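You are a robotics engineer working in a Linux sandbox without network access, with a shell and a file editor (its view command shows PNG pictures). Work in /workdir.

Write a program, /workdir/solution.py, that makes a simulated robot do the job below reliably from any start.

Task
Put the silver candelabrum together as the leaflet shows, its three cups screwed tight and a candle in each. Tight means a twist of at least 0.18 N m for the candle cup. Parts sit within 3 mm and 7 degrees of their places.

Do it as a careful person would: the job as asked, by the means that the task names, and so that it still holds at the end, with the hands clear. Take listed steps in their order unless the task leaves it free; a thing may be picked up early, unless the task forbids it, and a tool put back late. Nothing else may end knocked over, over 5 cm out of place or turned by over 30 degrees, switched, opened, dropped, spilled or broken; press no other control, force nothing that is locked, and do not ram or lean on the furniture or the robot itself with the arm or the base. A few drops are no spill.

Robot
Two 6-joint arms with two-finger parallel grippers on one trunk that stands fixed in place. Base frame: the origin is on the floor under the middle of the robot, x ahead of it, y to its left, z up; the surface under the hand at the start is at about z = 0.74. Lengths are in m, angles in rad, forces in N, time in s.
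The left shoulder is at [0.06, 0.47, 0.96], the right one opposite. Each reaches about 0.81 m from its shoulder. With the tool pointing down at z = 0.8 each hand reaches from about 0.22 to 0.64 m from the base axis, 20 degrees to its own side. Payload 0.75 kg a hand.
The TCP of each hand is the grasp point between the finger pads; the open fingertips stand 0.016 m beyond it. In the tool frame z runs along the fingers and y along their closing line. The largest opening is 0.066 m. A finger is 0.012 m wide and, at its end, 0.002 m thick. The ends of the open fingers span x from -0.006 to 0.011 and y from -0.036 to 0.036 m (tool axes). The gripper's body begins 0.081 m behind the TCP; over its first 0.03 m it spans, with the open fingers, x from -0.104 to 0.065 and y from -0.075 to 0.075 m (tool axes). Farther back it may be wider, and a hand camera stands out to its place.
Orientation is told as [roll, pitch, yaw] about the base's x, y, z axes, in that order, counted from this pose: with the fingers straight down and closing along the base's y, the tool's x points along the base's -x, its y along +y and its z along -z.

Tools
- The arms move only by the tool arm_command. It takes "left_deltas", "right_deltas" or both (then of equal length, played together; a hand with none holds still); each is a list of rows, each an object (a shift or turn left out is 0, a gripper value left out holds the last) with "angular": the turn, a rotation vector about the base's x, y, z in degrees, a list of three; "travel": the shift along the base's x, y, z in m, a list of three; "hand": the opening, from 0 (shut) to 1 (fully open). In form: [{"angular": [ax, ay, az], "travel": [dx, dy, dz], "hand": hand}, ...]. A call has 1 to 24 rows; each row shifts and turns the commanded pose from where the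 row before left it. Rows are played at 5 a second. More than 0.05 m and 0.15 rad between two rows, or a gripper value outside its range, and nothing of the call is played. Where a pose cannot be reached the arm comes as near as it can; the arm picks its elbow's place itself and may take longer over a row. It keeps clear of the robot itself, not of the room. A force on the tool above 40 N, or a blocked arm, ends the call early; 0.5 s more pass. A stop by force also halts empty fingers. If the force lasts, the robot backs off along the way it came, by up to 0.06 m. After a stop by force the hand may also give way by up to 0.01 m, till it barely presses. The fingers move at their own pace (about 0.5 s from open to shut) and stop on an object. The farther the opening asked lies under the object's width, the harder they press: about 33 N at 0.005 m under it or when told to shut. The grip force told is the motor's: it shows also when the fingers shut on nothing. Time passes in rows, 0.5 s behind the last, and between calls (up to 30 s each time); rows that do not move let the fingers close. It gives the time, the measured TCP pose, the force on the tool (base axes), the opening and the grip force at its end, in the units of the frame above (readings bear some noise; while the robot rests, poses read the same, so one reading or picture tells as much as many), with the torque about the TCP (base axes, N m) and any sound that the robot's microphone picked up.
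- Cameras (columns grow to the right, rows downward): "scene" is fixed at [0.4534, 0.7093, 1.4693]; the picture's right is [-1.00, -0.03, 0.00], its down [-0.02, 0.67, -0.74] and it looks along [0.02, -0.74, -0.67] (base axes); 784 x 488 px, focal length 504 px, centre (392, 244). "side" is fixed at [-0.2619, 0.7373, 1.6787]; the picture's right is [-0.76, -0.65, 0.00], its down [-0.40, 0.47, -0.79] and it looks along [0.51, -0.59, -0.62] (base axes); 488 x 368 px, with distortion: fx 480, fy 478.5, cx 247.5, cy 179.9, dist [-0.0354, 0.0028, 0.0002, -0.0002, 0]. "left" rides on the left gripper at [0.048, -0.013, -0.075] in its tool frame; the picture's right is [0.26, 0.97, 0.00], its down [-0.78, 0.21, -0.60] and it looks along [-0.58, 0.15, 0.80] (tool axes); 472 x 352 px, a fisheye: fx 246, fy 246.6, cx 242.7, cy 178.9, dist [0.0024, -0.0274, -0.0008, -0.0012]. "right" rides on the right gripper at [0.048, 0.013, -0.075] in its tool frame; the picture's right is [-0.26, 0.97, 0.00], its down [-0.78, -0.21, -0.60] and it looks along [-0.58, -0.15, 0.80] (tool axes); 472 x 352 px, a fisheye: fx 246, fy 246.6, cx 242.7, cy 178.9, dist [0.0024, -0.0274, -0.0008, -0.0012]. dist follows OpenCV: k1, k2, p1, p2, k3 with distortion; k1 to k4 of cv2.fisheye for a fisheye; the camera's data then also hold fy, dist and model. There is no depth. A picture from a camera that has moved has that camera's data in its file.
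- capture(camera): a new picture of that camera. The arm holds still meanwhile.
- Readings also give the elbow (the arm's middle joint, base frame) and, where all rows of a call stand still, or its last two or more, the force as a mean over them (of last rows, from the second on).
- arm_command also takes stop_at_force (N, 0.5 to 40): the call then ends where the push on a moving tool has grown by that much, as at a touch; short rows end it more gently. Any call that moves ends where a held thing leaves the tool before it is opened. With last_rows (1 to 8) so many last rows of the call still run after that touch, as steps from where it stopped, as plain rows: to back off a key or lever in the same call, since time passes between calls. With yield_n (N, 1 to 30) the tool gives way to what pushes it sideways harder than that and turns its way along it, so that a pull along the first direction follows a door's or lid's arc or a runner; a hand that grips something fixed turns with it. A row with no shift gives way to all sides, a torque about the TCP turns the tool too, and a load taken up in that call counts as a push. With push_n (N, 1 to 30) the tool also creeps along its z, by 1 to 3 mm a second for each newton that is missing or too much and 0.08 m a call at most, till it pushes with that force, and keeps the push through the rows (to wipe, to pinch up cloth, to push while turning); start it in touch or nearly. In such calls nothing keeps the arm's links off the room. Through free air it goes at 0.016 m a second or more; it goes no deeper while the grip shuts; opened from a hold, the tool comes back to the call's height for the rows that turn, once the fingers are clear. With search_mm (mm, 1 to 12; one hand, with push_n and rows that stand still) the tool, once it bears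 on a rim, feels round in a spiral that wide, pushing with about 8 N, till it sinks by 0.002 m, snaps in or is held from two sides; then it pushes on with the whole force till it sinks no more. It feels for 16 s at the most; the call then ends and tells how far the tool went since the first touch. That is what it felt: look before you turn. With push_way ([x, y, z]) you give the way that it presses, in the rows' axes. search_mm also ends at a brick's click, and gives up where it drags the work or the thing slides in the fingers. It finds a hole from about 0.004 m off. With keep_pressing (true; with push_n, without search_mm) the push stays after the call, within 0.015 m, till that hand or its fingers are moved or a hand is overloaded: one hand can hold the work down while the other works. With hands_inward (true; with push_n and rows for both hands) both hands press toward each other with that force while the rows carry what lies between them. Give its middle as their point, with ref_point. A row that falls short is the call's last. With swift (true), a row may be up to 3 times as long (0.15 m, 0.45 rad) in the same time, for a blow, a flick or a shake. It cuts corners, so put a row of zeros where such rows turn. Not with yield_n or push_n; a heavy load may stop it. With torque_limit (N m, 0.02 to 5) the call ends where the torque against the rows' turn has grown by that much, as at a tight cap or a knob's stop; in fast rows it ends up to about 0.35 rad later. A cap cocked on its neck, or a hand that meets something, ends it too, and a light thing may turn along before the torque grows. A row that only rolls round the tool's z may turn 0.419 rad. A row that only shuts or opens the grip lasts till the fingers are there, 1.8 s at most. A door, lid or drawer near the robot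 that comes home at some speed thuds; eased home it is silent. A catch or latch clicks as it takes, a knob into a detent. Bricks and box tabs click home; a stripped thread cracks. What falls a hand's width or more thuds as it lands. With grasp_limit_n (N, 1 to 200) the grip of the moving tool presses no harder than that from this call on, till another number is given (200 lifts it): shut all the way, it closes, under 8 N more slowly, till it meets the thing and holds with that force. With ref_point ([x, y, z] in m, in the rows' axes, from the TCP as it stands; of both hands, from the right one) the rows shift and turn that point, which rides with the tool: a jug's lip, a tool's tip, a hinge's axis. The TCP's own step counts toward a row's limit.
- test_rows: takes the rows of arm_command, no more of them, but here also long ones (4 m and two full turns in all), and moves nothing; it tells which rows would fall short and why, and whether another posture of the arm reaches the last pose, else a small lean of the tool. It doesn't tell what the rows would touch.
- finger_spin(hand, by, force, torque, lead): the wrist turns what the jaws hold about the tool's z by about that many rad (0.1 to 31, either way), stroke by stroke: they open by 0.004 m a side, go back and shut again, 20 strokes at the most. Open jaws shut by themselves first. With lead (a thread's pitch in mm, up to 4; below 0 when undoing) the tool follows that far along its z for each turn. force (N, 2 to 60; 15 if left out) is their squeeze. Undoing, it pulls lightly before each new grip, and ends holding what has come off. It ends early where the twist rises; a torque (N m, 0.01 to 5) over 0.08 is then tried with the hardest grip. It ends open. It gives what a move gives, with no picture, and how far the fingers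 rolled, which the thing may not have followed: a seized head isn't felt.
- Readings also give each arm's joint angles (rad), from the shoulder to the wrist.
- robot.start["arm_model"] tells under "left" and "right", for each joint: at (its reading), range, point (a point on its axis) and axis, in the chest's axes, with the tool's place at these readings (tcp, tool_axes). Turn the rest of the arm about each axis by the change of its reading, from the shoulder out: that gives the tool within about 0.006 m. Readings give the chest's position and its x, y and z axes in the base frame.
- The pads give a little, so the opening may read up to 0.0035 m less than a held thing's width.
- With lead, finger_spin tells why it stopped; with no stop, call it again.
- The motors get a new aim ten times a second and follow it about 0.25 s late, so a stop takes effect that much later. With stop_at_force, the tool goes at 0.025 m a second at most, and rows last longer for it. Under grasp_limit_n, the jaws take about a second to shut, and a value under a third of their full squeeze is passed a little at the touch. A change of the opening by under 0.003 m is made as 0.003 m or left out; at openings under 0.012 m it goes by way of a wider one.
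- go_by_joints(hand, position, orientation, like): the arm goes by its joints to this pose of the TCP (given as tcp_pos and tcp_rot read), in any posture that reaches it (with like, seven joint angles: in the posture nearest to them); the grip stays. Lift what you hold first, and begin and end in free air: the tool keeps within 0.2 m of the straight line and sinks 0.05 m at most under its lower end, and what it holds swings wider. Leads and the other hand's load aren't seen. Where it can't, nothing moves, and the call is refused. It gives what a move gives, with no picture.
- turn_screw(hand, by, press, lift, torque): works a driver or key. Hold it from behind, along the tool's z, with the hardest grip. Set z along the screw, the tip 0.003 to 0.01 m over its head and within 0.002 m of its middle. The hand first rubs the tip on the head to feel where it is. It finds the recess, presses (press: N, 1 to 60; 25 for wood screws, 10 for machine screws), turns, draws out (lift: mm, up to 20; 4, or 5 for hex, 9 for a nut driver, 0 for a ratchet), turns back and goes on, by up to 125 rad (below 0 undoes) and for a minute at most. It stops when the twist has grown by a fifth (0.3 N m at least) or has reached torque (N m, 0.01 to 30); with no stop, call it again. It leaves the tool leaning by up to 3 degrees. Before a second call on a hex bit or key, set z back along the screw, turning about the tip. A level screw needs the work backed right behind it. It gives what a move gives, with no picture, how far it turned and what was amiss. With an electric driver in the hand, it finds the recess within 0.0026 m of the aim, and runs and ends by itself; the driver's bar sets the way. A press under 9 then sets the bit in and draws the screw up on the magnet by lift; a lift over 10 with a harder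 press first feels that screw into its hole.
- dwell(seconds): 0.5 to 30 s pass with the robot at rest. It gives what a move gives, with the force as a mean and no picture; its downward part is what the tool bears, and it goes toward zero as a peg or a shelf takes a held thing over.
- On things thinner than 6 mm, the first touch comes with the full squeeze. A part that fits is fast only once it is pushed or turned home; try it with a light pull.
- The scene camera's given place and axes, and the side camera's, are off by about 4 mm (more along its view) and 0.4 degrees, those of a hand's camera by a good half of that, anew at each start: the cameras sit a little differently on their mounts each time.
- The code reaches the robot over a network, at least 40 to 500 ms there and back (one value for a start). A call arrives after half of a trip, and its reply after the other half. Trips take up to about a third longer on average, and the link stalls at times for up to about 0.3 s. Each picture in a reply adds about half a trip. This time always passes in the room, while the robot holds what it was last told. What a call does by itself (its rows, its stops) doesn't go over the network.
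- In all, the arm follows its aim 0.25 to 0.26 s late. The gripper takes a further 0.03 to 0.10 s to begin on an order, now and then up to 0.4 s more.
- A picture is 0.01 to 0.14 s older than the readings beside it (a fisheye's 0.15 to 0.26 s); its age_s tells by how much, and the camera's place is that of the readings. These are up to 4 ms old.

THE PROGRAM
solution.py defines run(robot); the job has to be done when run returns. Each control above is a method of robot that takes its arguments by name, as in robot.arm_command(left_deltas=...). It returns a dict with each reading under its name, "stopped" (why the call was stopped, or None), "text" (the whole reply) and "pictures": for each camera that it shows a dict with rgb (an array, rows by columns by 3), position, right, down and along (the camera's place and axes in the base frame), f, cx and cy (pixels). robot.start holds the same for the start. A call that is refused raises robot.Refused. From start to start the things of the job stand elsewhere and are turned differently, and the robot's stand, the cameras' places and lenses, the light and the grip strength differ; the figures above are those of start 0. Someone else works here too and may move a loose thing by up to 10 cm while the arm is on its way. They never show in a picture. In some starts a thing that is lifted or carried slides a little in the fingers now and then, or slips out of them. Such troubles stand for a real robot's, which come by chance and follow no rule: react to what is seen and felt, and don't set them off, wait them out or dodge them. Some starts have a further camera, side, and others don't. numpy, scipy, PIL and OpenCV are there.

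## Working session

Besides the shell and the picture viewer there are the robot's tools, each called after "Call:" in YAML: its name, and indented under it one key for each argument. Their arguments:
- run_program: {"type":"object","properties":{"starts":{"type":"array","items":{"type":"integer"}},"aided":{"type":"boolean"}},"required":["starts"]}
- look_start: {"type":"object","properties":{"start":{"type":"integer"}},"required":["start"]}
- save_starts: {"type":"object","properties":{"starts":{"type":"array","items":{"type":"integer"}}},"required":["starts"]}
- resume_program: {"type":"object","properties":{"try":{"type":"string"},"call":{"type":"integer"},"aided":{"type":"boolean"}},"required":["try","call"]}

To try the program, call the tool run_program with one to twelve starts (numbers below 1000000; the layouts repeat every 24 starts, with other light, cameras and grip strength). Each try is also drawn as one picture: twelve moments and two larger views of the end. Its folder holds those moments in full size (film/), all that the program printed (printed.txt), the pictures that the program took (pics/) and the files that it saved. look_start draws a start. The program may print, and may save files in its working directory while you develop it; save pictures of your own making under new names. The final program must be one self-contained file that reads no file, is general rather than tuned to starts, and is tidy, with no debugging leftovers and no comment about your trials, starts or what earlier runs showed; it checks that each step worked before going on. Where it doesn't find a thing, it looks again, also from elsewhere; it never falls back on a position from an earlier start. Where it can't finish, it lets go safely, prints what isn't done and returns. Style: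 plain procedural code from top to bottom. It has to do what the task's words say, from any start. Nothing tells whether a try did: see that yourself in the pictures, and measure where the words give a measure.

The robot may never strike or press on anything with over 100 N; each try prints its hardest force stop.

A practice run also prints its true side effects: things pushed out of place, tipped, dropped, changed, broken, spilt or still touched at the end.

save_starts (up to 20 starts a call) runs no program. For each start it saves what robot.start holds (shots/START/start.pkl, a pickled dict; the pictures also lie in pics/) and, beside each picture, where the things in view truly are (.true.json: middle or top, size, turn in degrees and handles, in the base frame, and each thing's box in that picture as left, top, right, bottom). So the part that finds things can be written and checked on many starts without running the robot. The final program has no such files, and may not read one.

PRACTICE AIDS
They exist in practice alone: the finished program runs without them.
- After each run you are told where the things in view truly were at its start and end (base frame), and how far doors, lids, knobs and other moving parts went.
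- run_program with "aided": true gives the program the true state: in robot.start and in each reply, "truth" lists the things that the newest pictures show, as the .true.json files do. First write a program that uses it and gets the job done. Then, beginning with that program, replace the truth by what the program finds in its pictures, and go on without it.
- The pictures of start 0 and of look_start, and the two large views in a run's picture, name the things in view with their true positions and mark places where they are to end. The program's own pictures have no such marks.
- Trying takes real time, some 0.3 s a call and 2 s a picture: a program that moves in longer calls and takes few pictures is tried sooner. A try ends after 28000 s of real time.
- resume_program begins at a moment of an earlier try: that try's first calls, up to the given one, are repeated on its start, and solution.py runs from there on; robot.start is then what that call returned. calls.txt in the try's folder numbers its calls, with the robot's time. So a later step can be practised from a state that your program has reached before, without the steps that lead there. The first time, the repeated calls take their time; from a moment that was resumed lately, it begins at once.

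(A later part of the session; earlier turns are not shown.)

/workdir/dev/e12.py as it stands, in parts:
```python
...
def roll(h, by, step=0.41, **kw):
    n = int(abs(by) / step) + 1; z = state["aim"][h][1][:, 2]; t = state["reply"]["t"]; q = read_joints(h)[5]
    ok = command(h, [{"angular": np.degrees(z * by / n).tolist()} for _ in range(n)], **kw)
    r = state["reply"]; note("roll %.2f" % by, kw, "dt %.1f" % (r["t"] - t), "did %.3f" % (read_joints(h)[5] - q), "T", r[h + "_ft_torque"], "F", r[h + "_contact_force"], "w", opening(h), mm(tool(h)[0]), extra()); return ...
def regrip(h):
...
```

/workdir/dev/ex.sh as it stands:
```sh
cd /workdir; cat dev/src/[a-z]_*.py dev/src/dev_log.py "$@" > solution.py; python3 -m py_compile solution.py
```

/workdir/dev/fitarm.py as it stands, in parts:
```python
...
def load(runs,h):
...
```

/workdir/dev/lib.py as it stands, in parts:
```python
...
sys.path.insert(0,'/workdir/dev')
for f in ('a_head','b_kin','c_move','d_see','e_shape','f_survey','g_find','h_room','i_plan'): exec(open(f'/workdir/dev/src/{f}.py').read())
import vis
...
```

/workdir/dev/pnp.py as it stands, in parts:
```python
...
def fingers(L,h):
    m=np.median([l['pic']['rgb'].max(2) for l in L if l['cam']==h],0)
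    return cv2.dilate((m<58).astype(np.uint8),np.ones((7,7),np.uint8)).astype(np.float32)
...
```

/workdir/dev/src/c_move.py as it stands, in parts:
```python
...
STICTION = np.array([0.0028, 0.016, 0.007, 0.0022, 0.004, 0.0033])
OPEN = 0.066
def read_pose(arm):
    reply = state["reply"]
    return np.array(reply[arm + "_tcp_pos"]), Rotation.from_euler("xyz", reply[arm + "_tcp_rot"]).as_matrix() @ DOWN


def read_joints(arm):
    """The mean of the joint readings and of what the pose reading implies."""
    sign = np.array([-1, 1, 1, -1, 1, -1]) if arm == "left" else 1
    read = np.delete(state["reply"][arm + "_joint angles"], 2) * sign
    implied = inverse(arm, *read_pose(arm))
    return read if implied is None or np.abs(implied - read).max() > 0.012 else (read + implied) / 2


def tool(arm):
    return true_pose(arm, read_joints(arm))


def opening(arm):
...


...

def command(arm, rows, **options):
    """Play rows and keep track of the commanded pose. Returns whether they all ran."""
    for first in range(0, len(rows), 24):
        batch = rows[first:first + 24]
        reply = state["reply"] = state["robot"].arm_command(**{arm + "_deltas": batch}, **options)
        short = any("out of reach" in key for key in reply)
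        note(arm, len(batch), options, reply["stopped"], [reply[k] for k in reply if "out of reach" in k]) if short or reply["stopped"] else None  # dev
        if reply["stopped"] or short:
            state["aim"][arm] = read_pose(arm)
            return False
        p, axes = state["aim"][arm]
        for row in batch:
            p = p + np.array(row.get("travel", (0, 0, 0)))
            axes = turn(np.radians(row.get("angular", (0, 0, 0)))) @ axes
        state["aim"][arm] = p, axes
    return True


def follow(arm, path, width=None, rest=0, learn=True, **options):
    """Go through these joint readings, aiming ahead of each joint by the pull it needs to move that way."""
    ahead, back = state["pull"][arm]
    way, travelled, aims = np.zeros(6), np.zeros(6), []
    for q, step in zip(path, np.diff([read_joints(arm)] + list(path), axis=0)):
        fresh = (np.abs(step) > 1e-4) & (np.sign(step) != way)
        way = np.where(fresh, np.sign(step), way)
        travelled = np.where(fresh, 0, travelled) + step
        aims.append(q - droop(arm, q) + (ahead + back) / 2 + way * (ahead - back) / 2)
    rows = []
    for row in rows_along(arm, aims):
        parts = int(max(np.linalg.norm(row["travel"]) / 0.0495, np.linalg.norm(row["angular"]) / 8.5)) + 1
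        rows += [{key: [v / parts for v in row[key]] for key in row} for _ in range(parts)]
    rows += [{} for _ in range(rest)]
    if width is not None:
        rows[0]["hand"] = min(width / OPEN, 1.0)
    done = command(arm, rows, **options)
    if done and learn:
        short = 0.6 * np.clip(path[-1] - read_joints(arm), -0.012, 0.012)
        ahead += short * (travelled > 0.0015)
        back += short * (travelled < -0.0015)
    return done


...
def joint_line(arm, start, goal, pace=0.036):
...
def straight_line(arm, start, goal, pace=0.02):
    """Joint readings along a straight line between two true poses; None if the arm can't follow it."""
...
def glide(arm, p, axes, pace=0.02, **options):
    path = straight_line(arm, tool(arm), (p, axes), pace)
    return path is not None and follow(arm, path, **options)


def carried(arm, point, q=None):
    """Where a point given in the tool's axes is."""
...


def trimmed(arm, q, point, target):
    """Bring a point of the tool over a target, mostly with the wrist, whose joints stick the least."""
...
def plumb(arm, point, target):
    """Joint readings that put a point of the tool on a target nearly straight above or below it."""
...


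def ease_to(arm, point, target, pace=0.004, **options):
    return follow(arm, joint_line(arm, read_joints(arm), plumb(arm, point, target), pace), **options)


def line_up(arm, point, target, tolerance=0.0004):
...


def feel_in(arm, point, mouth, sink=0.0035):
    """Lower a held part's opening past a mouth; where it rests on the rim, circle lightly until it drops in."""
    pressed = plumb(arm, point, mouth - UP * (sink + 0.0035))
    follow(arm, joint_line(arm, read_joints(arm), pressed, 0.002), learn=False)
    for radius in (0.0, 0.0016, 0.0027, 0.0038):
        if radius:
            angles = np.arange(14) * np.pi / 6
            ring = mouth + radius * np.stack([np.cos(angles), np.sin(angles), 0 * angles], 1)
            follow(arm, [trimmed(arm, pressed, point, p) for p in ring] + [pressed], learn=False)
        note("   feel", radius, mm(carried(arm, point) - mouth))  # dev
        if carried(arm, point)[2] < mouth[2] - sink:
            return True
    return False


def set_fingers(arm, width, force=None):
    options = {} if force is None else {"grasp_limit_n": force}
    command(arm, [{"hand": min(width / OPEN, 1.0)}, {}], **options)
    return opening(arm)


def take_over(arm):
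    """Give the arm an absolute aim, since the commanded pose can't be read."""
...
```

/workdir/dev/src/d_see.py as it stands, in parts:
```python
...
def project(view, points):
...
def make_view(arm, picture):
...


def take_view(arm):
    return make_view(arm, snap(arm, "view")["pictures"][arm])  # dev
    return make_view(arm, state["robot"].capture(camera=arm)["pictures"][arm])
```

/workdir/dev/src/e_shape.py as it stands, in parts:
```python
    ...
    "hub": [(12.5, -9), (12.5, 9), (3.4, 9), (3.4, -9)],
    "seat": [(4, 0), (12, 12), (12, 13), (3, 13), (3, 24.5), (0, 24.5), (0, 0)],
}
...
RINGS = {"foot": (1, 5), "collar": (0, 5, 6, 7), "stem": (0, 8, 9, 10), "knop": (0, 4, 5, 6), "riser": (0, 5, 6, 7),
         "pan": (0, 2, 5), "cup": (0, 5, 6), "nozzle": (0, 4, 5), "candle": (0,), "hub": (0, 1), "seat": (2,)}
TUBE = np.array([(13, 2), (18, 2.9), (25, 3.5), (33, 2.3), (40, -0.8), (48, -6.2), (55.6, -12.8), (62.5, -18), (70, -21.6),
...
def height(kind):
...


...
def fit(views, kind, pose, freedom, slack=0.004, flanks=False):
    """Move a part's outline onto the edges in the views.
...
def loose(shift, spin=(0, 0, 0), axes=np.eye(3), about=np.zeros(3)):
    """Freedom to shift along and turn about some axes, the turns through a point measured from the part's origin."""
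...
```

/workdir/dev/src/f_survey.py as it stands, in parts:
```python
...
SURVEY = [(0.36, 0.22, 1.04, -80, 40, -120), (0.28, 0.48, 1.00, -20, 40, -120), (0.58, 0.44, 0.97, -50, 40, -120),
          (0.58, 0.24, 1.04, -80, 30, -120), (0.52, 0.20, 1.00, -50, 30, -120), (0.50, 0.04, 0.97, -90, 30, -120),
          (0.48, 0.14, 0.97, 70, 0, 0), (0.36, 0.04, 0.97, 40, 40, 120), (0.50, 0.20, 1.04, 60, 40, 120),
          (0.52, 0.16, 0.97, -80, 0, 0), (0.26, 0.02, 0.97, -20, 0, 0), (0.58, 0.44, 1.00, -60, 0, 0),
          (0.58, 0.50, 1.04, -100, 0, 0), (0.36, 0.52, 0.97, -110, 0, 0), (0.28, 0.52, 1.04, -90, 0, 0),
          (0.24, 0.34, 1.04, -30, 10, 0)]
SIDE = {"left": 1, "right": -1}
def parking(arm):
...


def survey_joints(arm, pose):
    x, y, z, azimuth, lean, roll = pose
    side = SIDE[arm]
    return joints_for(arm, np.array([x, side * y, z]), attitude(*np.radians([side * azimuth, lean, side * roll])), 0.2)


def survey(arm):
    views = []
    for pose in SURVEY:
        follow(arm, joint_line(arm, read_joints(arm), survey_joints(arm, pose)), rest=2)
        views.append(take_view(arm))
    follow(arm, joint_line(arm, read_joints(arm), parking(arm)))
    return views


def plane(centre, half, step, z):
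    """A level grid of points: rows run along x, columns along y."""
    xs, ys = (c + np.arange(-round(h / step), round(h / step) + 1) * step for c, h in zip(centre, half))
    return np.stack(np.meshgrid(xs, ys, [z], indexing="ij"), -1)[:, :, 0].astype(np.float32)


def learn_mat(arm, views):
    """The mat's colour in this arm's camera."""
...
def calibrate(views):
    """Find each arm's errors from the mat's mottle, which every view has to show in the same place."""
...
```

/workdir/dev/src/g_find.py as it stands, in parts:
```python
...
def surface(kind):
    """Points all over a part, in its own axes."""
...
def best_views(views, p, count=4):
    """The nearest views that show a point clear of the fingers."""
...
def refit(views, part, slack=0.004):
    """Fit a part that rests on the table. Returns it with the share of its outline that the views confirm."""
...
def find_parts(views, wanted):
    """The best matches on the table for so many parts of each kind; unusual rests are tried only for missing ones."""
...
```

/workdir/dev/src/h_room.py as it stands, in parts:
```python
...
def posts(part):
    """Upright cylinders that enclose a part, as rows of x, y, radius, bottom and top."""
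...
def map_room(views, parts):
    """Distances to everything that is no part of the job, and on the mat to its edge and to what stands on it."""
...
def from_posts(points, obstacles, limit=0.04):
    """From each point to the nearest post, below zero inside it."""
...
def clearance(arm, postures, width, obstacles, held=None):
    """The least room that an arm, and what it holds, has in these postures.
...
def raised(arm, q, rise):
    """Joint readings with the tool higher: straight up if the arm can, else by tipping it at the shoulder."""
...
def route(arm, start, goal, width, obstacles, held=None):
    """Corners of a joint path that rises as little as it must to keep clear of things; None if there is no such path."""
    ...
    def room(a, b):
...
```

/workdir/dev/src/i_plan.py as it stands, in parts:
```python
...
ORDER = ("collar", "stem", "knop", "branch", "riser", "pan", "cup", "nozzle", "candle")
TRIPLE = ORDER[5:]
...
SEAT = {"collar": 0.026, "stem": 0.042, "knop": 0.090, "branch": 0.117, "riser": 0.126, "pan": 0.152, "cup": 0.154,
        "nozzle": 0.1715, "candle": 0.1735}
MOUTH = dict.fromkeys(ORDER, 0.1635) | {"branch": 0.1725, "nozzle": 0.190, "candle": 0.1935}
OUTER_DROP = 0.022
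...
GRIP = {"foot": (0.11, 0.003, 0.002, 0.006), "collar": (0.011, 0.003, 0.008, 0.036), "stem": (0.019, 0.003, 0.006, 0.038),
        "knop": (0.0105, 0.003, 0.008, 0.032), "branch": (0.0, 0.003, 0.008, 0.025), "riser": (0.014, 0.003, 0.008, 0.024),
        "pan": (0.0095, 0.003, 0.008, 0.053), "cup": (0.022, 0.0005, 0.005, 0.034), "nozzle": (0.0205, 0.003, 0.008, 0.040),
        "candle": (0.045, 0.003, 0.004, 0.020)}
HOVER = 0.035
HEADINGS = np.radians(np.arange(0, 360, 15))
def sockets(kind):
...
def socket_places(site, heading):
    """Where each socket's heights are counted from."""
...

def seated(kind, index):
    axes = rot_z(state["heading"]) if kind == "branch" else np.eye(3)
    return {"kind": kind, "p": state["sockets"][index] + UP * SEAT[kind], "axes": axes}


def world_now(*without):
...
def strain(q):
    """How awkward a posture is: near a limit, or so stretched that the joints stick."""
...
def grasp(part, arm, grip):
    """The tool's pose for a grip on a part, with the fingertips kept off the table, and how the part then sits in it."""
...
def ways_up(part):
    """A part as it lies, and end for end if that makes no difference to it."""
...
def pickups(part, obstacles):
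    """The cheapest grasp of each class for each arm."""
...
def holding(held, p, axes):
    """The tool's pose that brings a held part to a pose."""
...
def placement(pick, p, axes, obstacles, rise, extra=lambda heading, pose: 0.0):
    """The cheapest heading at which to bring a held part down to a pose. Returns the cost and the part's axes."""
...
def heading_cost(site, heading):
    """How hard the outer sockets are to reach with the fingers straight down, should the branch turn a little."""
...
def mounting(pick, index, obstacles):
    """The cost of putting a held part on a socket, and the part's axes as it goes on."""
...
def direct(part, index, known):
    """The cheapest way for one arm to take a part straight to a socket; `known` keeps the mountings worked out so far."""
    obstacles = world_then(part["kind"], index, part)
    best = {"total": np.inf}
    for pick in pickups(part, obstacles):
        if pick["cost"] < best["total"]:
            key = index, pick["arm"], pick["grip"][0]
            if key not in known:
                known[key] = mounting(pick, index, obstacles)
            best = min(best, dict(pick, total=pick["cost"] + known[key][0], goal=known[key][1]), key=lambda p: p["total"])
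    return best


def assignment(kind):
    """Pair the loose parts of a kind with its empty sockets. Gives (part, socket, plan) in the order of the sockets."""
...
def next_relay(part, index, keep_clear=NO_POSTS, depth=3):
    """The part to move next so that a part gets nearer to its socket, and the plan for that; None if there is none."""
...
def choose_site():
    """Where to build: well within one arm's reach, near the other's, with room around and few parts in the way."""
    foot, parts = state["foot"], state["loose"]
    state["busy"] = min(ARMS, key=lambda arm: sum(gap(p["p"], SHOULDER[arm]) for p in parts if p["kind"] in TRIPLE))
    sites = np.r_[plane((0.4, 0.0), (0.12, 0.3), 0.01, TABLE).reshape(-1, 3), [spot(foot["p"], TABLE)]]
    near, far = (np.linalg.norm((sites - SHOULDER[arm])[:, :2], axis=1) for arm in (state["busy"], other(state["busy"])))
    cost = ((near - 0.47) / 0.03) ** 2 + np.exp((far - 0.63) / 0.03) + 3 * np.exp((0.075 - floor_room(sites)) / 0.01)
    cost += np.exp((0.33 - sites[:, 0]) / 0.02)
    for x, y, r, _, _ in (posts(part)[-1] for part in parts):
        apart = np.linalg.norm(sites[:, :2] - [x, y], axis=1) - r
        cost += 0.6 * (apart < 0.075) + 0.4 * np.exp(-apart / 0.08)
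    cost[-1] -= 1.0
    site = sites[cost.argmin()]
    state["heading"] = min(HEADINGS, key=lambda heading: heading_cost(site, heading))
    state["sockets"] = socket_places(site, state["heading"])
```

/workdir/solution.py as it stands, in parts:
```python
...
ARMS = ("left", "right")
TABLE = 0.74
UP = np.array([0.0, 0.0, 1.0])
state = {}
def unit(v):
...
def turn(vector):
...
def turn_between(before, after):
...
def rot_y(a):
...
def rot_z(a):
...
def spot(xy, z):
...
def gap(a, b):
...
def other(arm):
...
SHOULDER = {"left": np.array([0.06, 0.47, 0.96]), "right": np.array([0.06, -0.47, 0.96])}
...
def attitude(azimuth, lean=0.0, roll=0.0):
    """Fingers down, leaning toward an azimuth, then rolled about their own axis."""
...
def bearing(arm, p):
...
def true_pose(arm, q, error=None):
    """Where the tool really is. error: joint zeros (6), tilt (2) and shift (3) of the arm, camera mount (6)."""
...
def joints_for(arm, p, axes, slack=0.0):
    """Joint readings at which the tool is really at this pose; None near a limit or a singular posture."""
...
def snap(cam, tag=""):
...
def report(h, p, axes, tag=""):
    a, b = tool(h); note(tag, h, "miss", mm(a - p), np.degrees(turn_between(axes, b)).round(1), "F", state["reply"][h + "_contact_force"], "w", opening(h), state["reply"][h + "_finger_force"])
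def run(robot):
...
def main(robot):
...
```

```bash
cd /workdir; python3 - <<'E'
p='dev/src/e_shape.py'; s=open(p).read()
s=s.replace('''    "seat": [(4, 0)''','''    "rod": [(3, 0), (3, 30), (0, 30), (0, 0)],
    "seat": [(4, 0)''')
s=s.replace('"hub": (0, 1), "seat": (2,)}','"hub": (0, 1), "rod": (1,), "seat": (2,)}')
open(p,'w').write(s)

p='dev/src/i_plan.py'; s=open(p).read()
s=s.replace('"cup": (0.022, 0.0005, 0.005, 0.034)','"cup": (0.022, 0.0005, 0.007, 0.034)')
s=s.replace("MOUTH = dict.fromkeys(ORDER, 0.1635) |","ROD_TOP = 0.1635\nMOUTH = dict.fromkeys(ORDER, ROD_TOP) |")
s=s.replace('''    state["heading"] = min(HEADINGS, key=lambda heading: heading_cost(site, heading))
    state["sockets"] = socket_places(site, state["heading"])
''','''    set_sockets(site, min(HEADINGS, key=lambda heading: heading_cost(site, heading)))
''')
s=s.replace('''def seated(kind, index):''','''def set_sockets(site, heading):
    state.update(heading=heading, sockets=socket_places(site, heading))


def seated(kind, index):''')
open(p,'w').write(s)

p='dev/src/c_move.py'; s=open(p).read()
a=s.index('def command('); b=s.index('def follow(')
s=s[:a]+'''def command(arm, rows, **options):
    """Play rows and keep track of the commanded pose. Returns False at a torque limit; any other stop is an error."""
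    for first in range(0, len(rows), 24):
        batch = rows[first:first + 24]
        reply = state["reply"] = state["robot"].arm_command(**{arm + "_deltas": batch}, **options)
        if reply["stopped"] or any("out of reach" in key for key in reply):
            note(arm, len(batch), options, reply["stopped"], [reply[k] for k in reply if "out of reach" in k])  # dev
            state["aim"][arm] = read_pose(arm)
            if "torque_limit" in options and "torque" in (reply["stopped"] or ""):
                return False
            raise RuntimeError(reply["stopped"] or "a pose was out of reach")
        p, axes = state["aim"][arm]
        for row in batch:
            p = p + np.array(row.get("travel", (0, 0, 0)))
            axes = turn(np.radians(row.get("angular", (0, 0, 0)))) @ axes
        state["aim"][arm] = p, axes
    return True


'''+s[b:]
s=s.replace("def follow(arm, path, width=None, rest=0, learn=True, **options):","def follow(arm, path, width=None, rest=0, learn=True):")
s=s.replace('''    done = command(arm, rows, **options)
    if done and learn:''','''    command(arm, rows)
    if learn:''').replace('''        back += short * (travelled < -0.0015)
    return done
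''','''        back += short * (travelled < -0.0015)
''')
s=s.replace('''    path = straight_line(arm, tool(arm), (p, axes), pace)
    return path is not None and follow(arm, path, **options)
''','''    path = straight_line(arm, tool(arm), (p, axes), pace)
    if path is not None:
        follow(arm, path, **options)
    return path is not None
''')
s=s.replace("    return follow(arm, joint_line(arm, read_joints(arm), plumb(arm, point, target), pace), **options)","    follow(arm, joint_line(arm, read_joints(arm), plumb(arm, point, target), pace), **options)")
a=s.index('def feel_in('); b=s.index('def set_fingers(')
s=s[:a]+'''def feel_in(arm, point, mouth, sink):
    """Lower a held part's opening past a mouth; where it rests on the rim, circle lightly until it drops in."""
    pressed = plumb(arm, point, mouth - UP * (sink + 0.0045))
    follow(arm, joint_line(arm, read_joints(arm), pressed, 0.002), learn=False)
    for size in (0.0, 0.0016, 0.0027, 0.0038):
        if size:
            angles = np.arange(14) * np.pi / 6
            ring = mouth + size * np.stack([np.cos(angles), np.sin(angles), 0 * angles], 1)
            follow(arm, [trimmed(arm, pressed, point, p) for p in ring] + [pressed], learn=False)
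        note("   feel", size, mm(carried(arm, point) - mouth))  # dev
        if carried(arm, point)[2] < mouth[2] - sink:
            return True
    return False


def come_down(arm, point, target, axes, tolerance):
    """Bring a point of the tool down onto a target, ever more slowly."""
    for above, pace in ((0.025, 0.015), (0.01, 0.005)):
        if carried(arm, point)[2] > target[2] + above + 0.004:
            glide(arm, target + UP * above - axes @ point, axes, pace)
    for _ in range(3):
        ease_to(arm, point, target)
        if abs(carried(arm, point)[2] - target[2]) < 0.0015:
            break
    line_up(arm, point, target, tolerance)
    note("   down", mm(carried(arm, point) - target))  # dev


def roll(arm, angle, **options):
    count = int(abs(angle) / 0.41) + 1
    row = {"angular": np.degrees(state["aim"][arm][1][:, 2] * angle / count).tolist()}
    return command(arm, [row] * count, **options)


'''+s[b:]
open(p,'w').write(s)

p='dev/src/d_see.py'; s=open(p).read()
s=s.replace('''    return make_view(arm, snap(arm, "view")["pictures"][arm])  # dev
''','''    return logged(make_view(arm, state["robot"].capture(camera=arm)["pictures"][arm]))  # dev
''')
open(p,'w').write(s)

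p='dev/src/f_survey.py'; s=open(p).read()
a=s.index('def survey_joints('); b=s.index('def plane(')
s=s[:a]+'''def survey_joints(arm, pose):
    x, y, z, azimuth, lean, spin = pose
    side = SIDE[arm]
    return joints_for(arm, np.array([x, side * y, z]), attitude(*np.radians([side * azimuth, lean, side * spin])), 0.2)


def survey(arm, offset):
    """Pictures of the table from all survey poses, each changed by an offset."""
    views = []
    for pose in SURVEY:
        q = survey_joints(arm, pose + offset)
        if q is not None:
            follow(arm, joint_line(arm, read_joints(arm), q), rest=2)
            views.append(take_view(arm))
    follow(arm, joint_line(arm, read_joints(arm), parking(arm)))
    return views


'''+s[b:]
open(p,'w').write(s)
E
cat > dev/src/j_act.py <<'E'

# ---------------------------------------------------------------- getting about and looking closely

NUDGES = 0.003 * np.array([[0, 0, 0], [1, 0, 0], [-1, 0, 0], [0, 1, 0], [0, -1, 0]])


def travel(arm, goal, width, obstacles, held=None):
    """Take an arm to a posture by a clear way; empty fingers open to a width as it starts."""
    corners = None if goal is None else route(arm, read_joints(arm), goal, width, obstacles, held)
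    if corners is None:
        raise RuntimeError("the " + arm + " arm has no clear way")
    path = [q for a, b in zip(corners, corners[1:]) for q in joint_line(arm, a, b)]
    follow(arm, path, None if held else width, rest=2, learn=not held or held["kind"] != "foot")


def park(arm):
    if np.abs(read_joints(arm) - parking(arm)).max() > 0.1:
        travel(arm, parking(arm), OPEN, world_now())


def rise_to(arm, z, **options):
    """Lift the tool straight up to a height, or as nearly straight as the arm can."""
    p, axes = tool(arm)
    if z > p[2] + 0.002 and not glide(arm, spot(p, z), axes, 0.012, **options):
        q = read_joints(arm)
        follow(arm, joint_line(arm, q, raised(arm, q, z - p[2]), 0.012), **options)


def look_at(arm, place, obstacles):
    """Two pictures of a place from different sides."""
    options = []
    for azimuth, lean, distance in itertools.product(HEADINGS, (0.1, 0.45), (0.11, 0.14, 0.17)):
        axes = attitude(azimuth, lean)
        q = joints_for(arm, place - axes @ [-0.02, 0, distance], axes)
        if q is not None:
            options.append((strain(q) + 0.3 * np.abs(q - read_joints(arm)).sum() + 20 * distance, azimuth, q))
    views, used = [], []
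    for _, azimuth, q in sorted(options, key=lambda option: option[0]):
        if len(views) < 2 and all(np.cos(azimuth - a) < 0.3 for a in used) and clearance(arm, [q], OPEN, obstacles) > 0.02:
            travel(arm, q, OPEN, obstacles)
            views.append(take_view(arm))
            used.append(azimuth)
    return views


def best_fit(views, kind, poses, freedom, flanks=False):
    """The best of the fits from several starting poses, the earlier ones preferred, and the share of it confirmed."""
    fits = [fit(views, kind, pose, freedom, 0.003, flanks or kind in ("rod", "seat", "candle")) for pose in poses]
    merits = [share * min(count / 20, 1) - 0.02 * (k > 0) for k, (_, share, count) in enumerate(fits)]
    pose, share, count = fits[int(np.argmax(merits))]
    keep(views, kind, poses[0], pose, share, count)  # dev
    return pose, share * min(count / 20, 1)


def without_held(view, held):
    """A view with the held part blanked out."""
    p, axes = true_pose(view["arm"], view["q"])
    pixels = project(view, p + (held["p"] + surface(held["kind"]) @ held["axes"].T) @ axes.T)
    mask = np.ones(view["clear"].shape, np.uint8)
    columns, rows = np.clip(np.round(pixels).astype(int), 0, np.array(mask.shape[::-1]) - 1).T
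    mask[rows, columns] = 0
    return dict(view, clear=view["clear"] * cv2.erode(mask, np.ones((9, 9), np.uint8)))


def check_hold(pick, views):
    """Correct where the held part sits in the fingers, in case it has slid."""
    held, local = pick["held"], []
    for view in views:
        p, axes = true_pose(view["arm"], view["q"])
        local.append(dict(view, origin=(view["origin"] - p) @ axes, axes=axes.T @ view["axes"]))
    kind, pinch = held["kind"], GRIP[held["kind"]][0] * held["axes"][:, 2]
    down = unit(-tool(pick["arm"])[1][2] * [1, 0, 1])
    poses = [(held["p"] + pinch - rot_y(tilt) @ pinch + slide * down, rot_y(tilt) @ held["axes"])
             for slide in (0, 0.003, 0.006) for tilt in (0, 0.12, -0.12)]
    (p, axes), share = best_fit(local, kind, poses, loose([0.001, 0.0003, 0.001], [0, 0.02, 0], about=pinch))
    note("   hold", mm(p - held["p"]), np.degrees(turn_between(held["axes"], axes)[1]).round(1), round(share, 2))  # dev
    if share > 0.3 and state.get("trust_hold", True):  # dev
        held.update(p=p, axes=axes)


# ---------------------------------------------------------------- taking and setting down

def still_there(arm, part):
    """A part as the hand above it sees it; an error if it is gone, unless a new survey has confirmed its place."""
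    view = take_view(arm)
    if part["kind"] == "foot":
        offset = UP * (ROD_TOP - height("rod"))
        poses = [(part["p"] + offset + nudge, part["axes"]) for nudge in NUDGES]
        (p, _), share = best_fit([view], "rod", poses, loose([0.001, 0.001, 0.0005]))
        seen = dict(part, p=p - offset, share=share)
    else:
        seen = max((refit([view], dict(part, p=part["p"] + nudge), 0.003) for nudge in NUDGES),
                   key=lambda option: option["share"] - 10 * gap(option["p"], part["p"]))
        keep([view], part["kind"], (part["p"], part["axes"]), (seen["p"], seen["axes"]), seen["share"], 0)  # dev
    note("   there", mm(seen["p"] - part["p"]), round(seen["share"], 2))  # dev
    if seen["share"] > 0.25 and gap(seen["p"], part["p"]) < 0.008:
        return seen
    if any(gap(part["p"], place) < 0.005 for place in state["doubted"]):
        return part
    state["doubted"].append(part["p"])
    raise RuntimeError("the " + part["kind"] + " isn't where it was")


def take(part, plan):
    """Pick a part off the table. Returns the grasp as it really is."""
    arm, kind, width = plan["arm"], part["kind"], plan["grip"][3]
    note("take", kind, mm(part["p"]), arm, plan["grip"][0], round(plan["cost"], 1))  # dev
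    park(other(arm))
    travel(arm, joints_for(arm, plan["p"] + UP * plan["rise"], plan["axes"], 0.03), plan["open"], world_now())
    seen = ways_up(still_there(arm, part))[plan["way"]]
    pick = grasp(seen, arm, plan["grip"])
    pinch = pick["held"]["p"] + GRIP[kind][0] * pick["held"]["axes"][:, 2]
    come_down(arm, pinch, pick["p"] + pick["axes"] @ pinch, pick["axes"], 0.0008)
    p, axes = tool(arm)
    pick["held"]["p"] += ((pick["p"] + pick["axes"] @ pinch - p) @ axes - pinch) * [1, 0, 1]
    state["open"] = pick["open"]
    gripped = set_fingers(arm, 0, 14 if kind == "candle" else 200)
    note("   gripped", gripped, state["reply"][arm + "_finger_force"])  # dev
    if not max(width - 0.0075, 0.003) < gripped < width + 0.003:
        raise RuntimeError("the fingers didn't get the " + kind)
    pick.update(width=gripped, source=(seen["p"], seen["axes"]))
    state.update(holding=pick, loose=[other_part for other_part in state["loose"] if other_part is not part])
    rise_to(arm, p[2] + pick["rise"], learn=kind != "foot")
    return pick


def let_go(pick):
    state["holding"] = None
    set_fingers(pick["arm"], pick["open"], 200)


def set_down(pick, p, axes):
    """Stand or lay the held part on the table. Returns the part at its new place."""
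    arm, held, kind = pick["arm"], pick["held"], pick["held"]["kind"]
    note("set down", kind, mm(p))  # dev
    obstacles = world_now(state["foot"] if kind == "foot" else None)
    above = holding(held, p + UP * pick["rise"], axes)
    travel(arm, joints_for(arm, *above, 0.03), pick["width"], obstacles, held)
    if kind != "foot":
        check_hold(pick, [take_view(arm)])
        come_down(arm, held["p"], p + UP * 0.003, holding(held, p, axes)[1], 0.002)
    else:
        glide(arm, *holding(held, p + UP * 0.02, axes), 0.008, learn=False)
    ease_to(arm, held["p"], p - UP * 0.0015, 0.003, learn=False)
    part = {"kind": kind, "p": spot(carried(arm, held["p"]), p[2]), "axes": axes}
    let_go(pick)
    rise_to(arm, above[0][2], rest=2)
    return part


def move_part(part, plan):
    checkpoint()  # dev
    pick = take(part, plan)
    state["loose"].append(set_down(pick, *plan["rest"]))


def move_foot():
    """Carry the foot by its rod to the building site."""
    checkpoint()  # dev
    foot, site = state["foot"], state["sockets"][0]
    obstacles = world_now(foot)
    options = [(pick["cost"] + cost, pick, axes) for pick in pickups(foot, obstacles)
               for cost, axes in [placement(pick, site, np.eye(3), obstacles, pick["rise"])] if cost < np.inf]
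    if not options:
        raise RuntimeError("the foot can't be brought within reach")
    _, plan, axes = min(options, key=lambda option: option[0])
    foot = state["foot"] = dict(set_down(take(foot, plan), site, axes), axes=np.eye(3))
    views = look_at(plan["arm"], foot["p"], np.r_[world_now(), [[*foot["p"][:2], 0.02, TABLE, TABLE + ROD_TOP]]])
    (p, _), share = best_fit(views, "foot", [(foot["p"] + 2 * nudge, np.eye(3)) for nudge in NUDGES], loose([0.003, 0.003, 0.0005]))
    note("   foot", mm(p - site), round(share, 2))  # dev
    if share < 0.3:
        raise RuntimeError("the foot isn't where it was put")
    foot["p"] = spot(p, TABLE)
    set_sockets(p, state["heading"])


# ---------------------------------------------------------------- mounting

def beneath(kind, index):
    """The piece that a part is aimed at, and where it should be."""
    base = state["sockets"][index]
    if kind in ORDER[:5]:
        return "rod", base + UP * (ROD_TOP - height("rod"))
    if kind == "pan" and index:
        return "seat", base + UP * (SEAT["pan"] - 0.013)
    below = ORDER[ORDER.index(kind) - 1]
    return below, base + UP * SEAT[below]


def socket_seen(index, place):
    """Take note of where a socket was seen: the middle one places the foot, an outer one turns the branch."""
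    site = state["sockets"][0]
    if index:
        along = (place - site) * (1 if index == 1 else -1)
        set_sockets(site, np.arctan2(along[1], along[0]))
    else:
        set_sockets(place, state["heading"])
        state["foot"]["p"] = state["sockets"][0]


def sight(pick, index, goal):
    """Look at a socket from two sides, past the held part. Returns where the part begins to slide on."""
    arm, held, kind = pick["arm"], pick["held"], pick["held"]["kind"]
    obstacles, mouth = world_now(), state["sockets"][index] + UP * MOUTH[kind]
    aside = 0.027 * max(0.0, 1 - np.arccos(np.clip(-held["axes"][2, 2], -1, 1)) / 0.52)
    postures = {}
    for swing in np.arange(-1.0, 1.1, 0.2):
        p, axes = holding(held, mouth + UP * HOVER, rot_z(swing) @ goal)
        q = joints_for(arm, p - aside * axes[:, 0], axes)
        if q is not None and clearance(arm, [q], pick["width"], obstacles, held) > 0.006:
            postures[swing] = q
    if not postures:
        raise RuntimeError("no room to look at the place for the " + kind)
    pair = max(itertools.product(postures, repeat=2),
               key=lambda s: min(s[1] - s[0], 1.2) - 0.2 * abs(s[0] + s[1]) - 0.1 * sum(strain(postures[k]) for k in s))
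    views = []
    for swing in dict.fromkeys(pair):
        travel(arm, postures[swing], pick["width"], obstacles, held)
        views.append(take_view(arm))
    check_hold(pick, views)
    target, expected = beneath(kind, index)
    nudges, sway = NUDGES, 0.0007
    if index:
        across = np.cross(UP, unit(spot(mouth - state["sockets"][0], 0)))
        nudges = [a * across + b * UP for b in ((0, -0.005, 0.005) if kind == "pan" else (0,)) for a in (0, 0.004, -0.004, 0.008, -0.008)]
        sway = 0.003
    (p, _), share = best_fit([without_held(view, held) for view in views], target,
                             [(expected + nudge, np.eye(3)) for nudge in nudges], loose([0.003, 0.003, sway]))
    note("   sight", np.round(pair, 1), target, mm(p - expected), round(share, 2))  # dev
    if share > 0.25:
        socket_seen(index, p)
        return mouth + p - expected
    if any(gap(mouth, place) < 0.005 for place in state["doubted"]):
        return mouth
    state["doubted"].append(mouth)
    raise RuntimeError("the place for the " + kind + " isn't where it was")


def put_on(pick, index, goal, mouth):
    """Bring the held part onto a socket's mouth and feel it in. Returns whether it went in."""
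    arm, held, kind = pick["arm"], pick["held"], pick["held"]["kind"]
    point, (p, axes) = held["p"], holding(held, mouth + UP * 0.028, goal)
    q = joints_for(arm, p, axes, 0.05)
    if q is None:
        raise RuntimeError("the " + kind + " has turned too far in the fingers")
    follow(arm, joint_line(arm, read_joints(arm), q, 0.025))
    come_down(arm, point, mouth + UP * 0.004, axes, 0.0004)
    sink = 0.0035
    if kind == "pan" and index:
        mouth, sink = spot(mouth, state["sockets"][index][2] + MOUTH[kind]), 0.0145
    elif kind == "cup":
        beside = mouth + 0.0055 * axes[:, 1]
        line_up(arm, point, beside, 0.001)
        ease_to(arm, point, beside - UP * 0.004, 0.002, learn=False)
        mouth, sink = spot(mouth, carried(arm, point)[2]), 0.0011
        note("   rim", mm(carried(arm, point) - beside))  # dev
        ease_to(arm, point, beside + UP * 0.004)
        line_up(arm, point, mouth)
    return feel_in(arm, point, mouth, sink)


def slide_home(pick, index):
    """Lower a part that is on its socket as far as the hand has room."""
    arm, held, kind = pick["arm"], pick["held"], pick["held"]["kind"]
    obstacles, base = world_now(), state["sockets"][index][2]
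    here, (p, axes) = carried(arm, held["p"]), tool(arm)
    low = max(base + MOUTH[kind] - 0.012, base + SEAT[kind])
    for z in np.linspace(low, base + SEAT[kind], int((low - base - SEAT[kind]) / 0.003) + 2):
        q = joints_for(arm, p + UP * (z - here[2]), axes, 0.02)
        if kind not in TRIPLE and (q is None or clearance(arm, [q], pick["open"], obstacles) < 0.002):
            break
        low = z
    while True:
        z = max(low, here[2] - 0.02)
        ease_to(arm, held["p"], spot(here, z), 0.005, learn=False)
        reached = carried(arm, held["p"])[2]
        note("   slid", mm(reached - base - SEAT[kind]), mm(z - base - SEAT[kind]), mm(carried(arm, held["p"]) - here)[:2])  # dev
        if z == low or reached > here[2] - 0.002:
            break
        here = spot(here, reached)
    if kind in ("nozzle", "candle") and reached > low + 0.0015:
        ease_to(arm, held["p"], spot(here, low - 0.008), 0.002, learn=False)
        note("   pressed", mm(carried(arm, held["p"])[2] - low))  # dev


def find_heading(views, site, guess):
    """The mounted branch's heading, the one nearest to a guess of the two that look alike, and how well it shows."""
    swings = sorted(np.radians(np.arange(-90, 90, 4)), key=abs)
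    poses = [(spot(site, TABLE + SEAT["branch"]), rot_z(guess + swing)) for swing in swings]
    (_, axes), share = best_fit(views, "branch", poses, loose([0.0007] * 3, [0.005, 0.02, 0.04], rot_z(guess)))
    return np.arctan2(axes[1, 0], axes[0, 0]), share


def withdraw(pick, index):
    """Let a mounted part go and lift the hand. Returns whether the part is seen on its seat."""
    arm, kind = pick["arm"], pick["held"]["kind"]
    site, place = state["sockets"][0], seated(kind, index)["p"]
    over_part = tool(arm)[0][2] - carried(arm, pick["held"]["p"])[2]
    let_go(pick)
    if kind == "branch":
        p, axes = tool(arm)
        if pick["grip"][0][0] == "faces":
            glide(arm, p - 0.04 * unit(spot(axes[:, 2], 0)), axes, 0.006)
        rise_to(arm, TABLE + ROD_TOP + 0.06)
        views = look_at(arm, place, np.r_[world_now(), [[*site[:2], 0.115, TABLE, TABLE + ROD_TOP]]])
        heading, share = find_heading(views, site, state["heading"])
        note("   heading", np.degrees([state["heading"], heading]).round(1), round(share, 2))  # dev
        set_sockets(site, heading)
        return share > 0.2
    rise_to(arm, place[2] + over_part + 0.04, rest=2)
    heights = (0, -0.005, 0.005) if kind == "pan" and index else (0,)
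    poses = [(place + nudge + UP * h, np.eye(3)) for h in heights for nudge in NUDGES]
    (p, _), share = best_fit([take_view(arm)], kind, poses, loose([0.001, 0.001, 0.002]))
    note("   seated", mm(p - place), round(share, 2))  # dev
    rise_to(arm, max(place[2] + height(kind), state["sockets"][index][2] + ROD_TOP) + 0.04)
    return share > 0.2 and abs(p[2] - place[2]) < 0.004 + 2 * max(heights)


def mount(part, index, plan):
    checkpoint()  # dev
    kind, goal = part["kind"], plan["goal"]
    pick = take(part, plan)
    for miss in (0, 0.002, -0.002):
        mouth = sight(pick, index, goal)
        across = np.cross(UP, unit(spot(state["sockets"][index] - state["sockets"][0], 0)))
        if put_on(pick, index, goal, mouth + miss * across):
            break
        rise_to(pick["arm"], tool(pick["arm"])[0][2] + HOVER + 0.008)
    else:
        raise RuntimeError("the " + kind + " won't go on")
    if kind == "branch":
        set_sockets(state["sockets"][0], np.arctan2(goal[1, 0], goal[0, 0]))
    state["unsure"] = kind, index
    if kind == "cup":
        screw_on(pick, index)
    else:
        slide_home(pick, index)
    if not withdraw(pick, index):
        note("   NOT SEEN")  # dev
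        pass  # dev
    state["done"].append((kind, index))
    state["unsure"] = None


# ---------------------------------------------------------------- screwing

WRIST_RANGE = 2.8
# The twist read at the wrist, friction included, at which a cup is tight with a margin.
TIGHT = 0.245
CUP_PAD = np.array([GRIP["cup"][1], 0, GRIP["cup"][2]])
CUP_OPEN = 0.043


def twist(arm):
    """The torque against tightening; a high one is read again, since the readings are noisy."""
    readings = [state["reply"][arm + "_ft_torque"][2]]
    while len(readings) < 4 and np.mean(readings) > TIGHT - 0.07 / len(readings):
        readings.append(state["robot"].dwell(seconds=0.5)[arm + "_ft_torque"][2])
    return float(np.mean(readings))


def snug(arm):
    """Turn a gripped cup in small steps until it is tight, slips or runs free. Returns the highest twist felt."""
    peak, width = 0.0, opening(arm)
    for step in range(16):
        if read_joints(arm)[5] > WRIST_RANGE or peak > TIGHT:
            break
        roll(arm, 0.07)
        felt = twist(arm)
        note("     snug", round(read_joints(arm)[5], 3), round(felt, 3), opening(arm), mm(tool(arm)[0]))  # dev
        peak = max(peak, felt)
        if felt < peak - 0.1 or opening(arm) < width - 0.0018 or step > 4 and peak < 0.1:
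            break
    return peak


def tighten(arm, index, centre, proud):
    """Turn a cup that stands so far proud of its seat, stroke by stroke, until it is tight. Ends with open fingers."""
    seat, peak, stalls = seated("cup", index)["p"][2], 0.0, 0
    for _ in range(18):
        roll(arm, -WRIST_RANGE - read_joints(arm)[5])
        target = spot(centre, seat + proud + GRIP["cup"][0])
        if abs(carried(arm, CUP_PAD)[2] - target[2]) > 0.0015:
            ease_to(arm, CUP_PAD, target)
        line_up(arm, CUP_PAD, target, 0.0007)
        if not 0.029 < set_fingers(arm, 0, 200) < 0.037:
            raise RuntimeError("the cup isn't on its thread")
        before = carried(arm, CUP_PAD)
        if stalls and not index:
            command(arm, [{"travel": [0, 0, -0.012]}, {}])
        free = not stalls and roll(arm, 2 * WRIST_RANGE, torque_limit=0.09)
        note("   stroke", free, round(read_joints(arm)[5], 2), state["reply"][arm + "_ft_torque"][2], opening(arm), mm(before - target), mm(carried(arm, CUP_PAD) - target))  # dev
        if free:
            centre = (2 * centre + before + carried(arm, CUP_PAD)) / 4
            proud = max(proud - 0.0009, 0.0)
        else:
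            peak = max(peak, snug(arm))
            stalls += peak > 0.15
        set_fingers(arm, CUP_OPEN)
        if not free:
            take_over(arm)
        if peak > TIGHT or stalls == 3:
            break
    if peak < TIGHT - 0.03:
        raise RuntimeError("the cup doesn't get tight")
    state["tight"].add(index)


def screw_on(pick, index):
    """Start a held cup on its thread, turning it about its own axis, and tighten it."""
    arm, point = pick["arm"], pick["held"]["p"]
    centre = carried(arm, point)
    q = plumb(arm, point, centre - UP * 0.003)
    follow(arm, [trimmed(arm, np.r_[q[:5], angle], point, centre) for angle in np.arange(q[5], WRIST_RANGE, 0.14)], learn=False)
    note("   started", mm(carried(arm, point) - centre), state["reply"][arm + "_ft_torque"][2], opening(arm))  # dev
    state["holding"] = None
    set_fingers(arm, CUP_OPEN)
    tighten(arm, index, centre, 0.0065)
    pick["held"].update(p=CUP_PAD + UP * GRIP["cup"][0])


def retighten(index):
    """Grip a mounted cup anew and turn it until it is tight."""
    checkpoint()  # dev
    cup, obstacles = seated("cup", index), world_now()
    arm = min(ARMS, key=lambda a: gap(SHOULDER[a], cup["p"]))
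    axes = attitude(bearing(arm, cup["p"]), 0.0, -WRIST_RANGE + 0.1)
    target = cup["p"] + UP * GRIP["cup"][0]
    note("retighten", index, arm)  # dev
    park(other(arm))
    travel(arm, joints_for(arm, target + UP * 0.05 - axes @ CUP_PAD, axes, 0.05), CUP_OPEN + 0.006, obstacles)
    poses = [(cup["p"] + nudge + UP * h, np.eye(3)) for h in (0, 0.004) for nudge in NUDGES]
    (p, _), share = best_fit([take_view(arm)], "cup", poses, loose([0.002, 0.002, 0.0005 if index in state["tight"] else 0.003]))
    note("   cup", mm(p - cup["p"]), round(share, 2))  # dev
    if share < 0.25:
        raise RuntimeError("the cup isn't where it was")
    proud = 0.0 if index in state["tight"] else float(np.clip(p[2] - cup["p"][2], 0, 0.007))
    come_down(arm, CUP_PAD, spot(p, target[2] + proud), axes, 0.001)
    tighten(arm, index, p, proud)
    rise_to(arm, target[2] + 0.06)
E
cat > dev/src/k_main.py <<'E'

# ---------------------------------------------------------------- the job

def places_left():
    return [(kind, index) for kind in ORDER for index in sockets(kind) if (kind, index) not in state["done"]]


def look_around():
    """Survey the table and find the foot and the loose parts; what is missing is looked for again from elsewhere."""
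    wanted = {"foot": 1} | {kind: n for kind in ORDER if (n := sum(k == kind for k, _ in places_left()))}
    tallest = max((seated(*place)["p"][2] + height(place[0]) for place in state["done"] + [state["unsure"]]
                   if place and place[0] != "branch"), default=0.0)
    views = []
    for offset in ((0, 0, 0, 0, 0, 0), (-0.02, 0.04, 0.01, 15, 0, 0), (-0.01, 0.07, 0.02, -15, 0, 0)):
        for arm in ARMS:
            views += survey(arm, np.array(offset) + [0, 0, max(tallest - 0.925, 0.0), 0, 0, 0])
        if not state["mat"]:
            for arm in ARMS:
                learn_mat(arm, [view for view in views if view["arm"] == arm])
            calibrate(views)
        parts = find_parts(views, wanted)
        note("found", [(p["kind"], mm(p["p"])[:2].tolist(), round(float(p["axes"][2, 2]), 2), round(p["share"], 2)) for p in parts])  # dev
        missing = [kind for kind, count in wanted.items() for _ in range(count - sum(p["kind"] == kind for p in parts))]
        if state["unsure"] and state["unsure"][0] in missing:
            missing.remove(state["unsure"][0])
            wanted[state["unsure"][0]] -= 1
            state["done"].append(state["unsure"])
        state["unsure"] = None
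        if not missing:
            break
    if "foot" in missing:
        raise RuntimeError("the foot isn't to be seen")
    state.update(foot=next(p for p in parts if p["kind"] == "foot"), loose=[p for p in parts if p["kind"] != "foot"])
    state["foot"]["p"][2] = TABLE
    if "room" not in state:
        map_room(views, parts)
    if ("branch", 0) in state["done"]:
        near = best_views(views, state["foot"]["p"] + UP * SEAT["branch"], 6)
        state["heading"] = find_heading(near, state["foot"]["p"], state["heading"])[0]
    if state["done"]:
        set_sockets(state["foot"]["p"], state["heading"])


def set_up_foot():
    """Clear a building site and stand the foot there."""
    choose_site()
    site = state["sockets"][0]
    note("site", mm(site), np.degrees(state["heading"]), state["busy"])  # dev
    if gap(state["foot"]["p"], site) < 0.025:
        set_sockets(state["foot"]["p"], state["heading"])
        return
    for _ in range(12):
        in_the_way = [p for p in state["loose"] if from_posts(site[None] + UP * 0.01, posts(p), 0.1)[0] < 0.075]
        move = next(filter(None, (next_relay(part, 0) for part in in_the_way)), None)
        if move is None:
            break
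        move_part(*move)
    if in_the_way:
        raise RuntimeError("the building site can't be cleared")
    move_foot()


def lay_out(kind):
    """Move the parts of a kind that can't go straight to their sockets to where they can. Returns the pairing."""
    for _ in range(8):
        pairs = assignment(kind)
        move = next(filter(None, (next_relay(part, index) for part, index, plan in pairs if plan["total"] == np.inf)), None)
        if move is None:
            break
        move_part(*move)
    return pairs


def assemble():
    """Mount what is left, in the leaflet's order."""
    for kind in dict.fromkeys(kind for kind, _ in places_left()):
        lay_out(kind)
    for kind in ORDER:
        while any(k == kind for k, _ in places_left()):
            pairs = lay_out(kind)
            if not pairs or pairs[0][2]["total"] == np.inf:
                raise RuntimeError("a " + kind + " is missing or out of reach")
            mount(*pairs[0])
        if kind == "cup" and not state["checked"]:
            for index in sockets(kind)[::-1]:
                if index == 0 or index not in state["tight"]:
                    retighten(index)
            state["checked"] = True


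def make_safe():
    """After a mishap: put back what is held, free the fingers and park."""
    pick = state["holding"]
    for arm in ARMS:
        take_over(arm)
        if np.abs(read_joints(arm) - parking(arm)).max() < 0.1:
            continue
        if pick and pick["arm"] == arm and abs(opening(arm) - pick["width"]) < min(0.005, pick["width"] / 2):
            lowest = carried(arm, pick["held"]["p"])[2]
            rise_to(arm, tool(arm)[0][2] + (0.03 if pick["held"]["kind"] == "foot" else max(TABLE + ROD_TOP + 0.04 - lowest, 0.03)))
            set_down(pick, *pick["source"])
        else:
            state["holding"] = None
            set_fingers(arm, max(opening(arm), min(state["open"], opening(arm) + 0.015)), 200)
        rise_to(arm, tool(arm)[0][2] + 0.06)
        rise_to(arm, 1.0)
        follow(arm, joint_line(arm, read_joints(arm), parking(arm)), OPEN)


def run(robot):
    state.clear()
    state.update(robot=robot, reply=robot.start, aim={}, mat={}, error={arm: np.zeros(17) for arm in ARMS},
                 pull={arm: np.array([STICTION, -STICTION]) for arm in ARMS}, holding=None, open=OPEN,
                 done=[], unsure=None, tight=set(), checked=False, doubted=[])
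    for _ in range(8):
        try:
            make_safe()
            look_around()
            if not state["done"]:
                set_up_foot()
            assemble()
            for arm in ARMS:
                park(arm)
            return
        except (RuntimeError, robot.Refused) as mishap:
            print("Starting over:", mishap)
            note("MISHAP", traceback.format_exc())  # dev
    try:
        make_safe()
    except (RuntimeError, robot.Refused) as mishap:
        print("The hands aren't parked:", mishap)
    print("Not mounted:", [kind for kind, _ in places_left()], "- cups not tight:", 3 - len(state["tight"]))
E
cat > dev/src/dev_log.py <<'E'

import pickle, time, sys, traceback, copy
np.set_printoptions(precision=4, suppress=True, linewidth=200)
LOG = {"views": [], "fits": [], "ckpt": {}, "calls": 0}
OUT = open("out.txt", "w")
def note(*a): print("%6.1f %4d" % (state["reply"].get("t", 0), LOG["calls"]), *a, file=OUT, flush=True)
def mm(v): return np.round(np.asarray(v) * 1000, 1)
def logged(view):
    view["id"] = len(LOG["views"])
    LOG["views"].append(dict({k: view[k] for k in ("arm", "q", "lens")}, width=opening(view["arm"]), call=LOG["calls"], png=cv2.imencode(".png", view["rgb"].astype(np.uint8))[1]))
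    return view
def keep(views, kind, start, pose, share, count):
    LOG["fits"].append(dict(views=[(v["id"], v["origin"], v["axes"], np.packbits(v["clear"] > 0.5)) for v in views], kind=kind, start=start, pose=pose, share=share, count=count,
                            who=[f.name for f in traceback.extract_stack()[-3:-1]], call=LOG["calls"]))
def checkpoint():
    LOG["ckpt"][LOG["calls"]] = copy.deepcopy({k: v for k, v in state.items() if k not in ("robot", "reply", "room", "floor", "tops")})
    note("CKPT", "cpu %.0f" % time.process_time())
def dump():
    LOG["state"] = {k: v for k, v in state.items() if k not in ("robot", "reply")}
    pickle.dump(LOG, open("log.pkl", "wb"))
class Counted:
    def __init__(self, robot): self.robot, self.start, self.Refused = robot, robot.start, robot.Refused
    def __getattr__(self, name):
        def call(**kw):
            LOG["calls"] += 1
            return getattr(self.robot, name)(**kw)
        return call
def restore(robot, folder, call):
    old = pickle.load(open("/workdir/runs/%s/log.pkl" % folder, "rb"))
    state.update(old["state"]); state.update(old["ckpt"][call]); state.update(robot=robot, reply=robot.start); LOG["calls"] = call
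real_run = main = run
def run(robot):
    try: main(Counted(robot))
    except BaseException: note(traceback.format_exc()); print("CRASH")
    note("END", state.get("done") and len(state["done"]), state.get("tight"), "cpu %.0f" % time.process_time()); dump()
E
sed -i "s/'h_room','i_plan')/'h_room','i_plan','j_act','k_main')/" dev/lib.py
bash dev/ex.sh; python3 -m pyflakes solution.py 2>/dev/null | head; wc solution.py
```

```text
 1888 12016 92264 solution.py
```

```bash
cd /workdir; python3 - <<'E'
p='dev/src/i_plan.py'; s=open(p).read()
s=s.replace('''                known[key] = mounting(pick, index, obstacles)
            best = min(best, dict(pick, total=pick["cost"] + known[key][0], goal=known[key][1]), key=lambda p: p["total"])
''','''                cost, goal = mounting(pick, index, obstacles)
                known[key] = cost, goal @ pick["held"]["axes"].T
            cost, tool_axes = known[key]
            best = min(best, dict(pick, total=pick["cost"] + cost, goal=tool_axes @ pick["held"]["axes"]), key=lambda p: p["total"])
''')
open(p,'w').write(s)
E
bash dev/ex.sh
```

```text
(no output)
```

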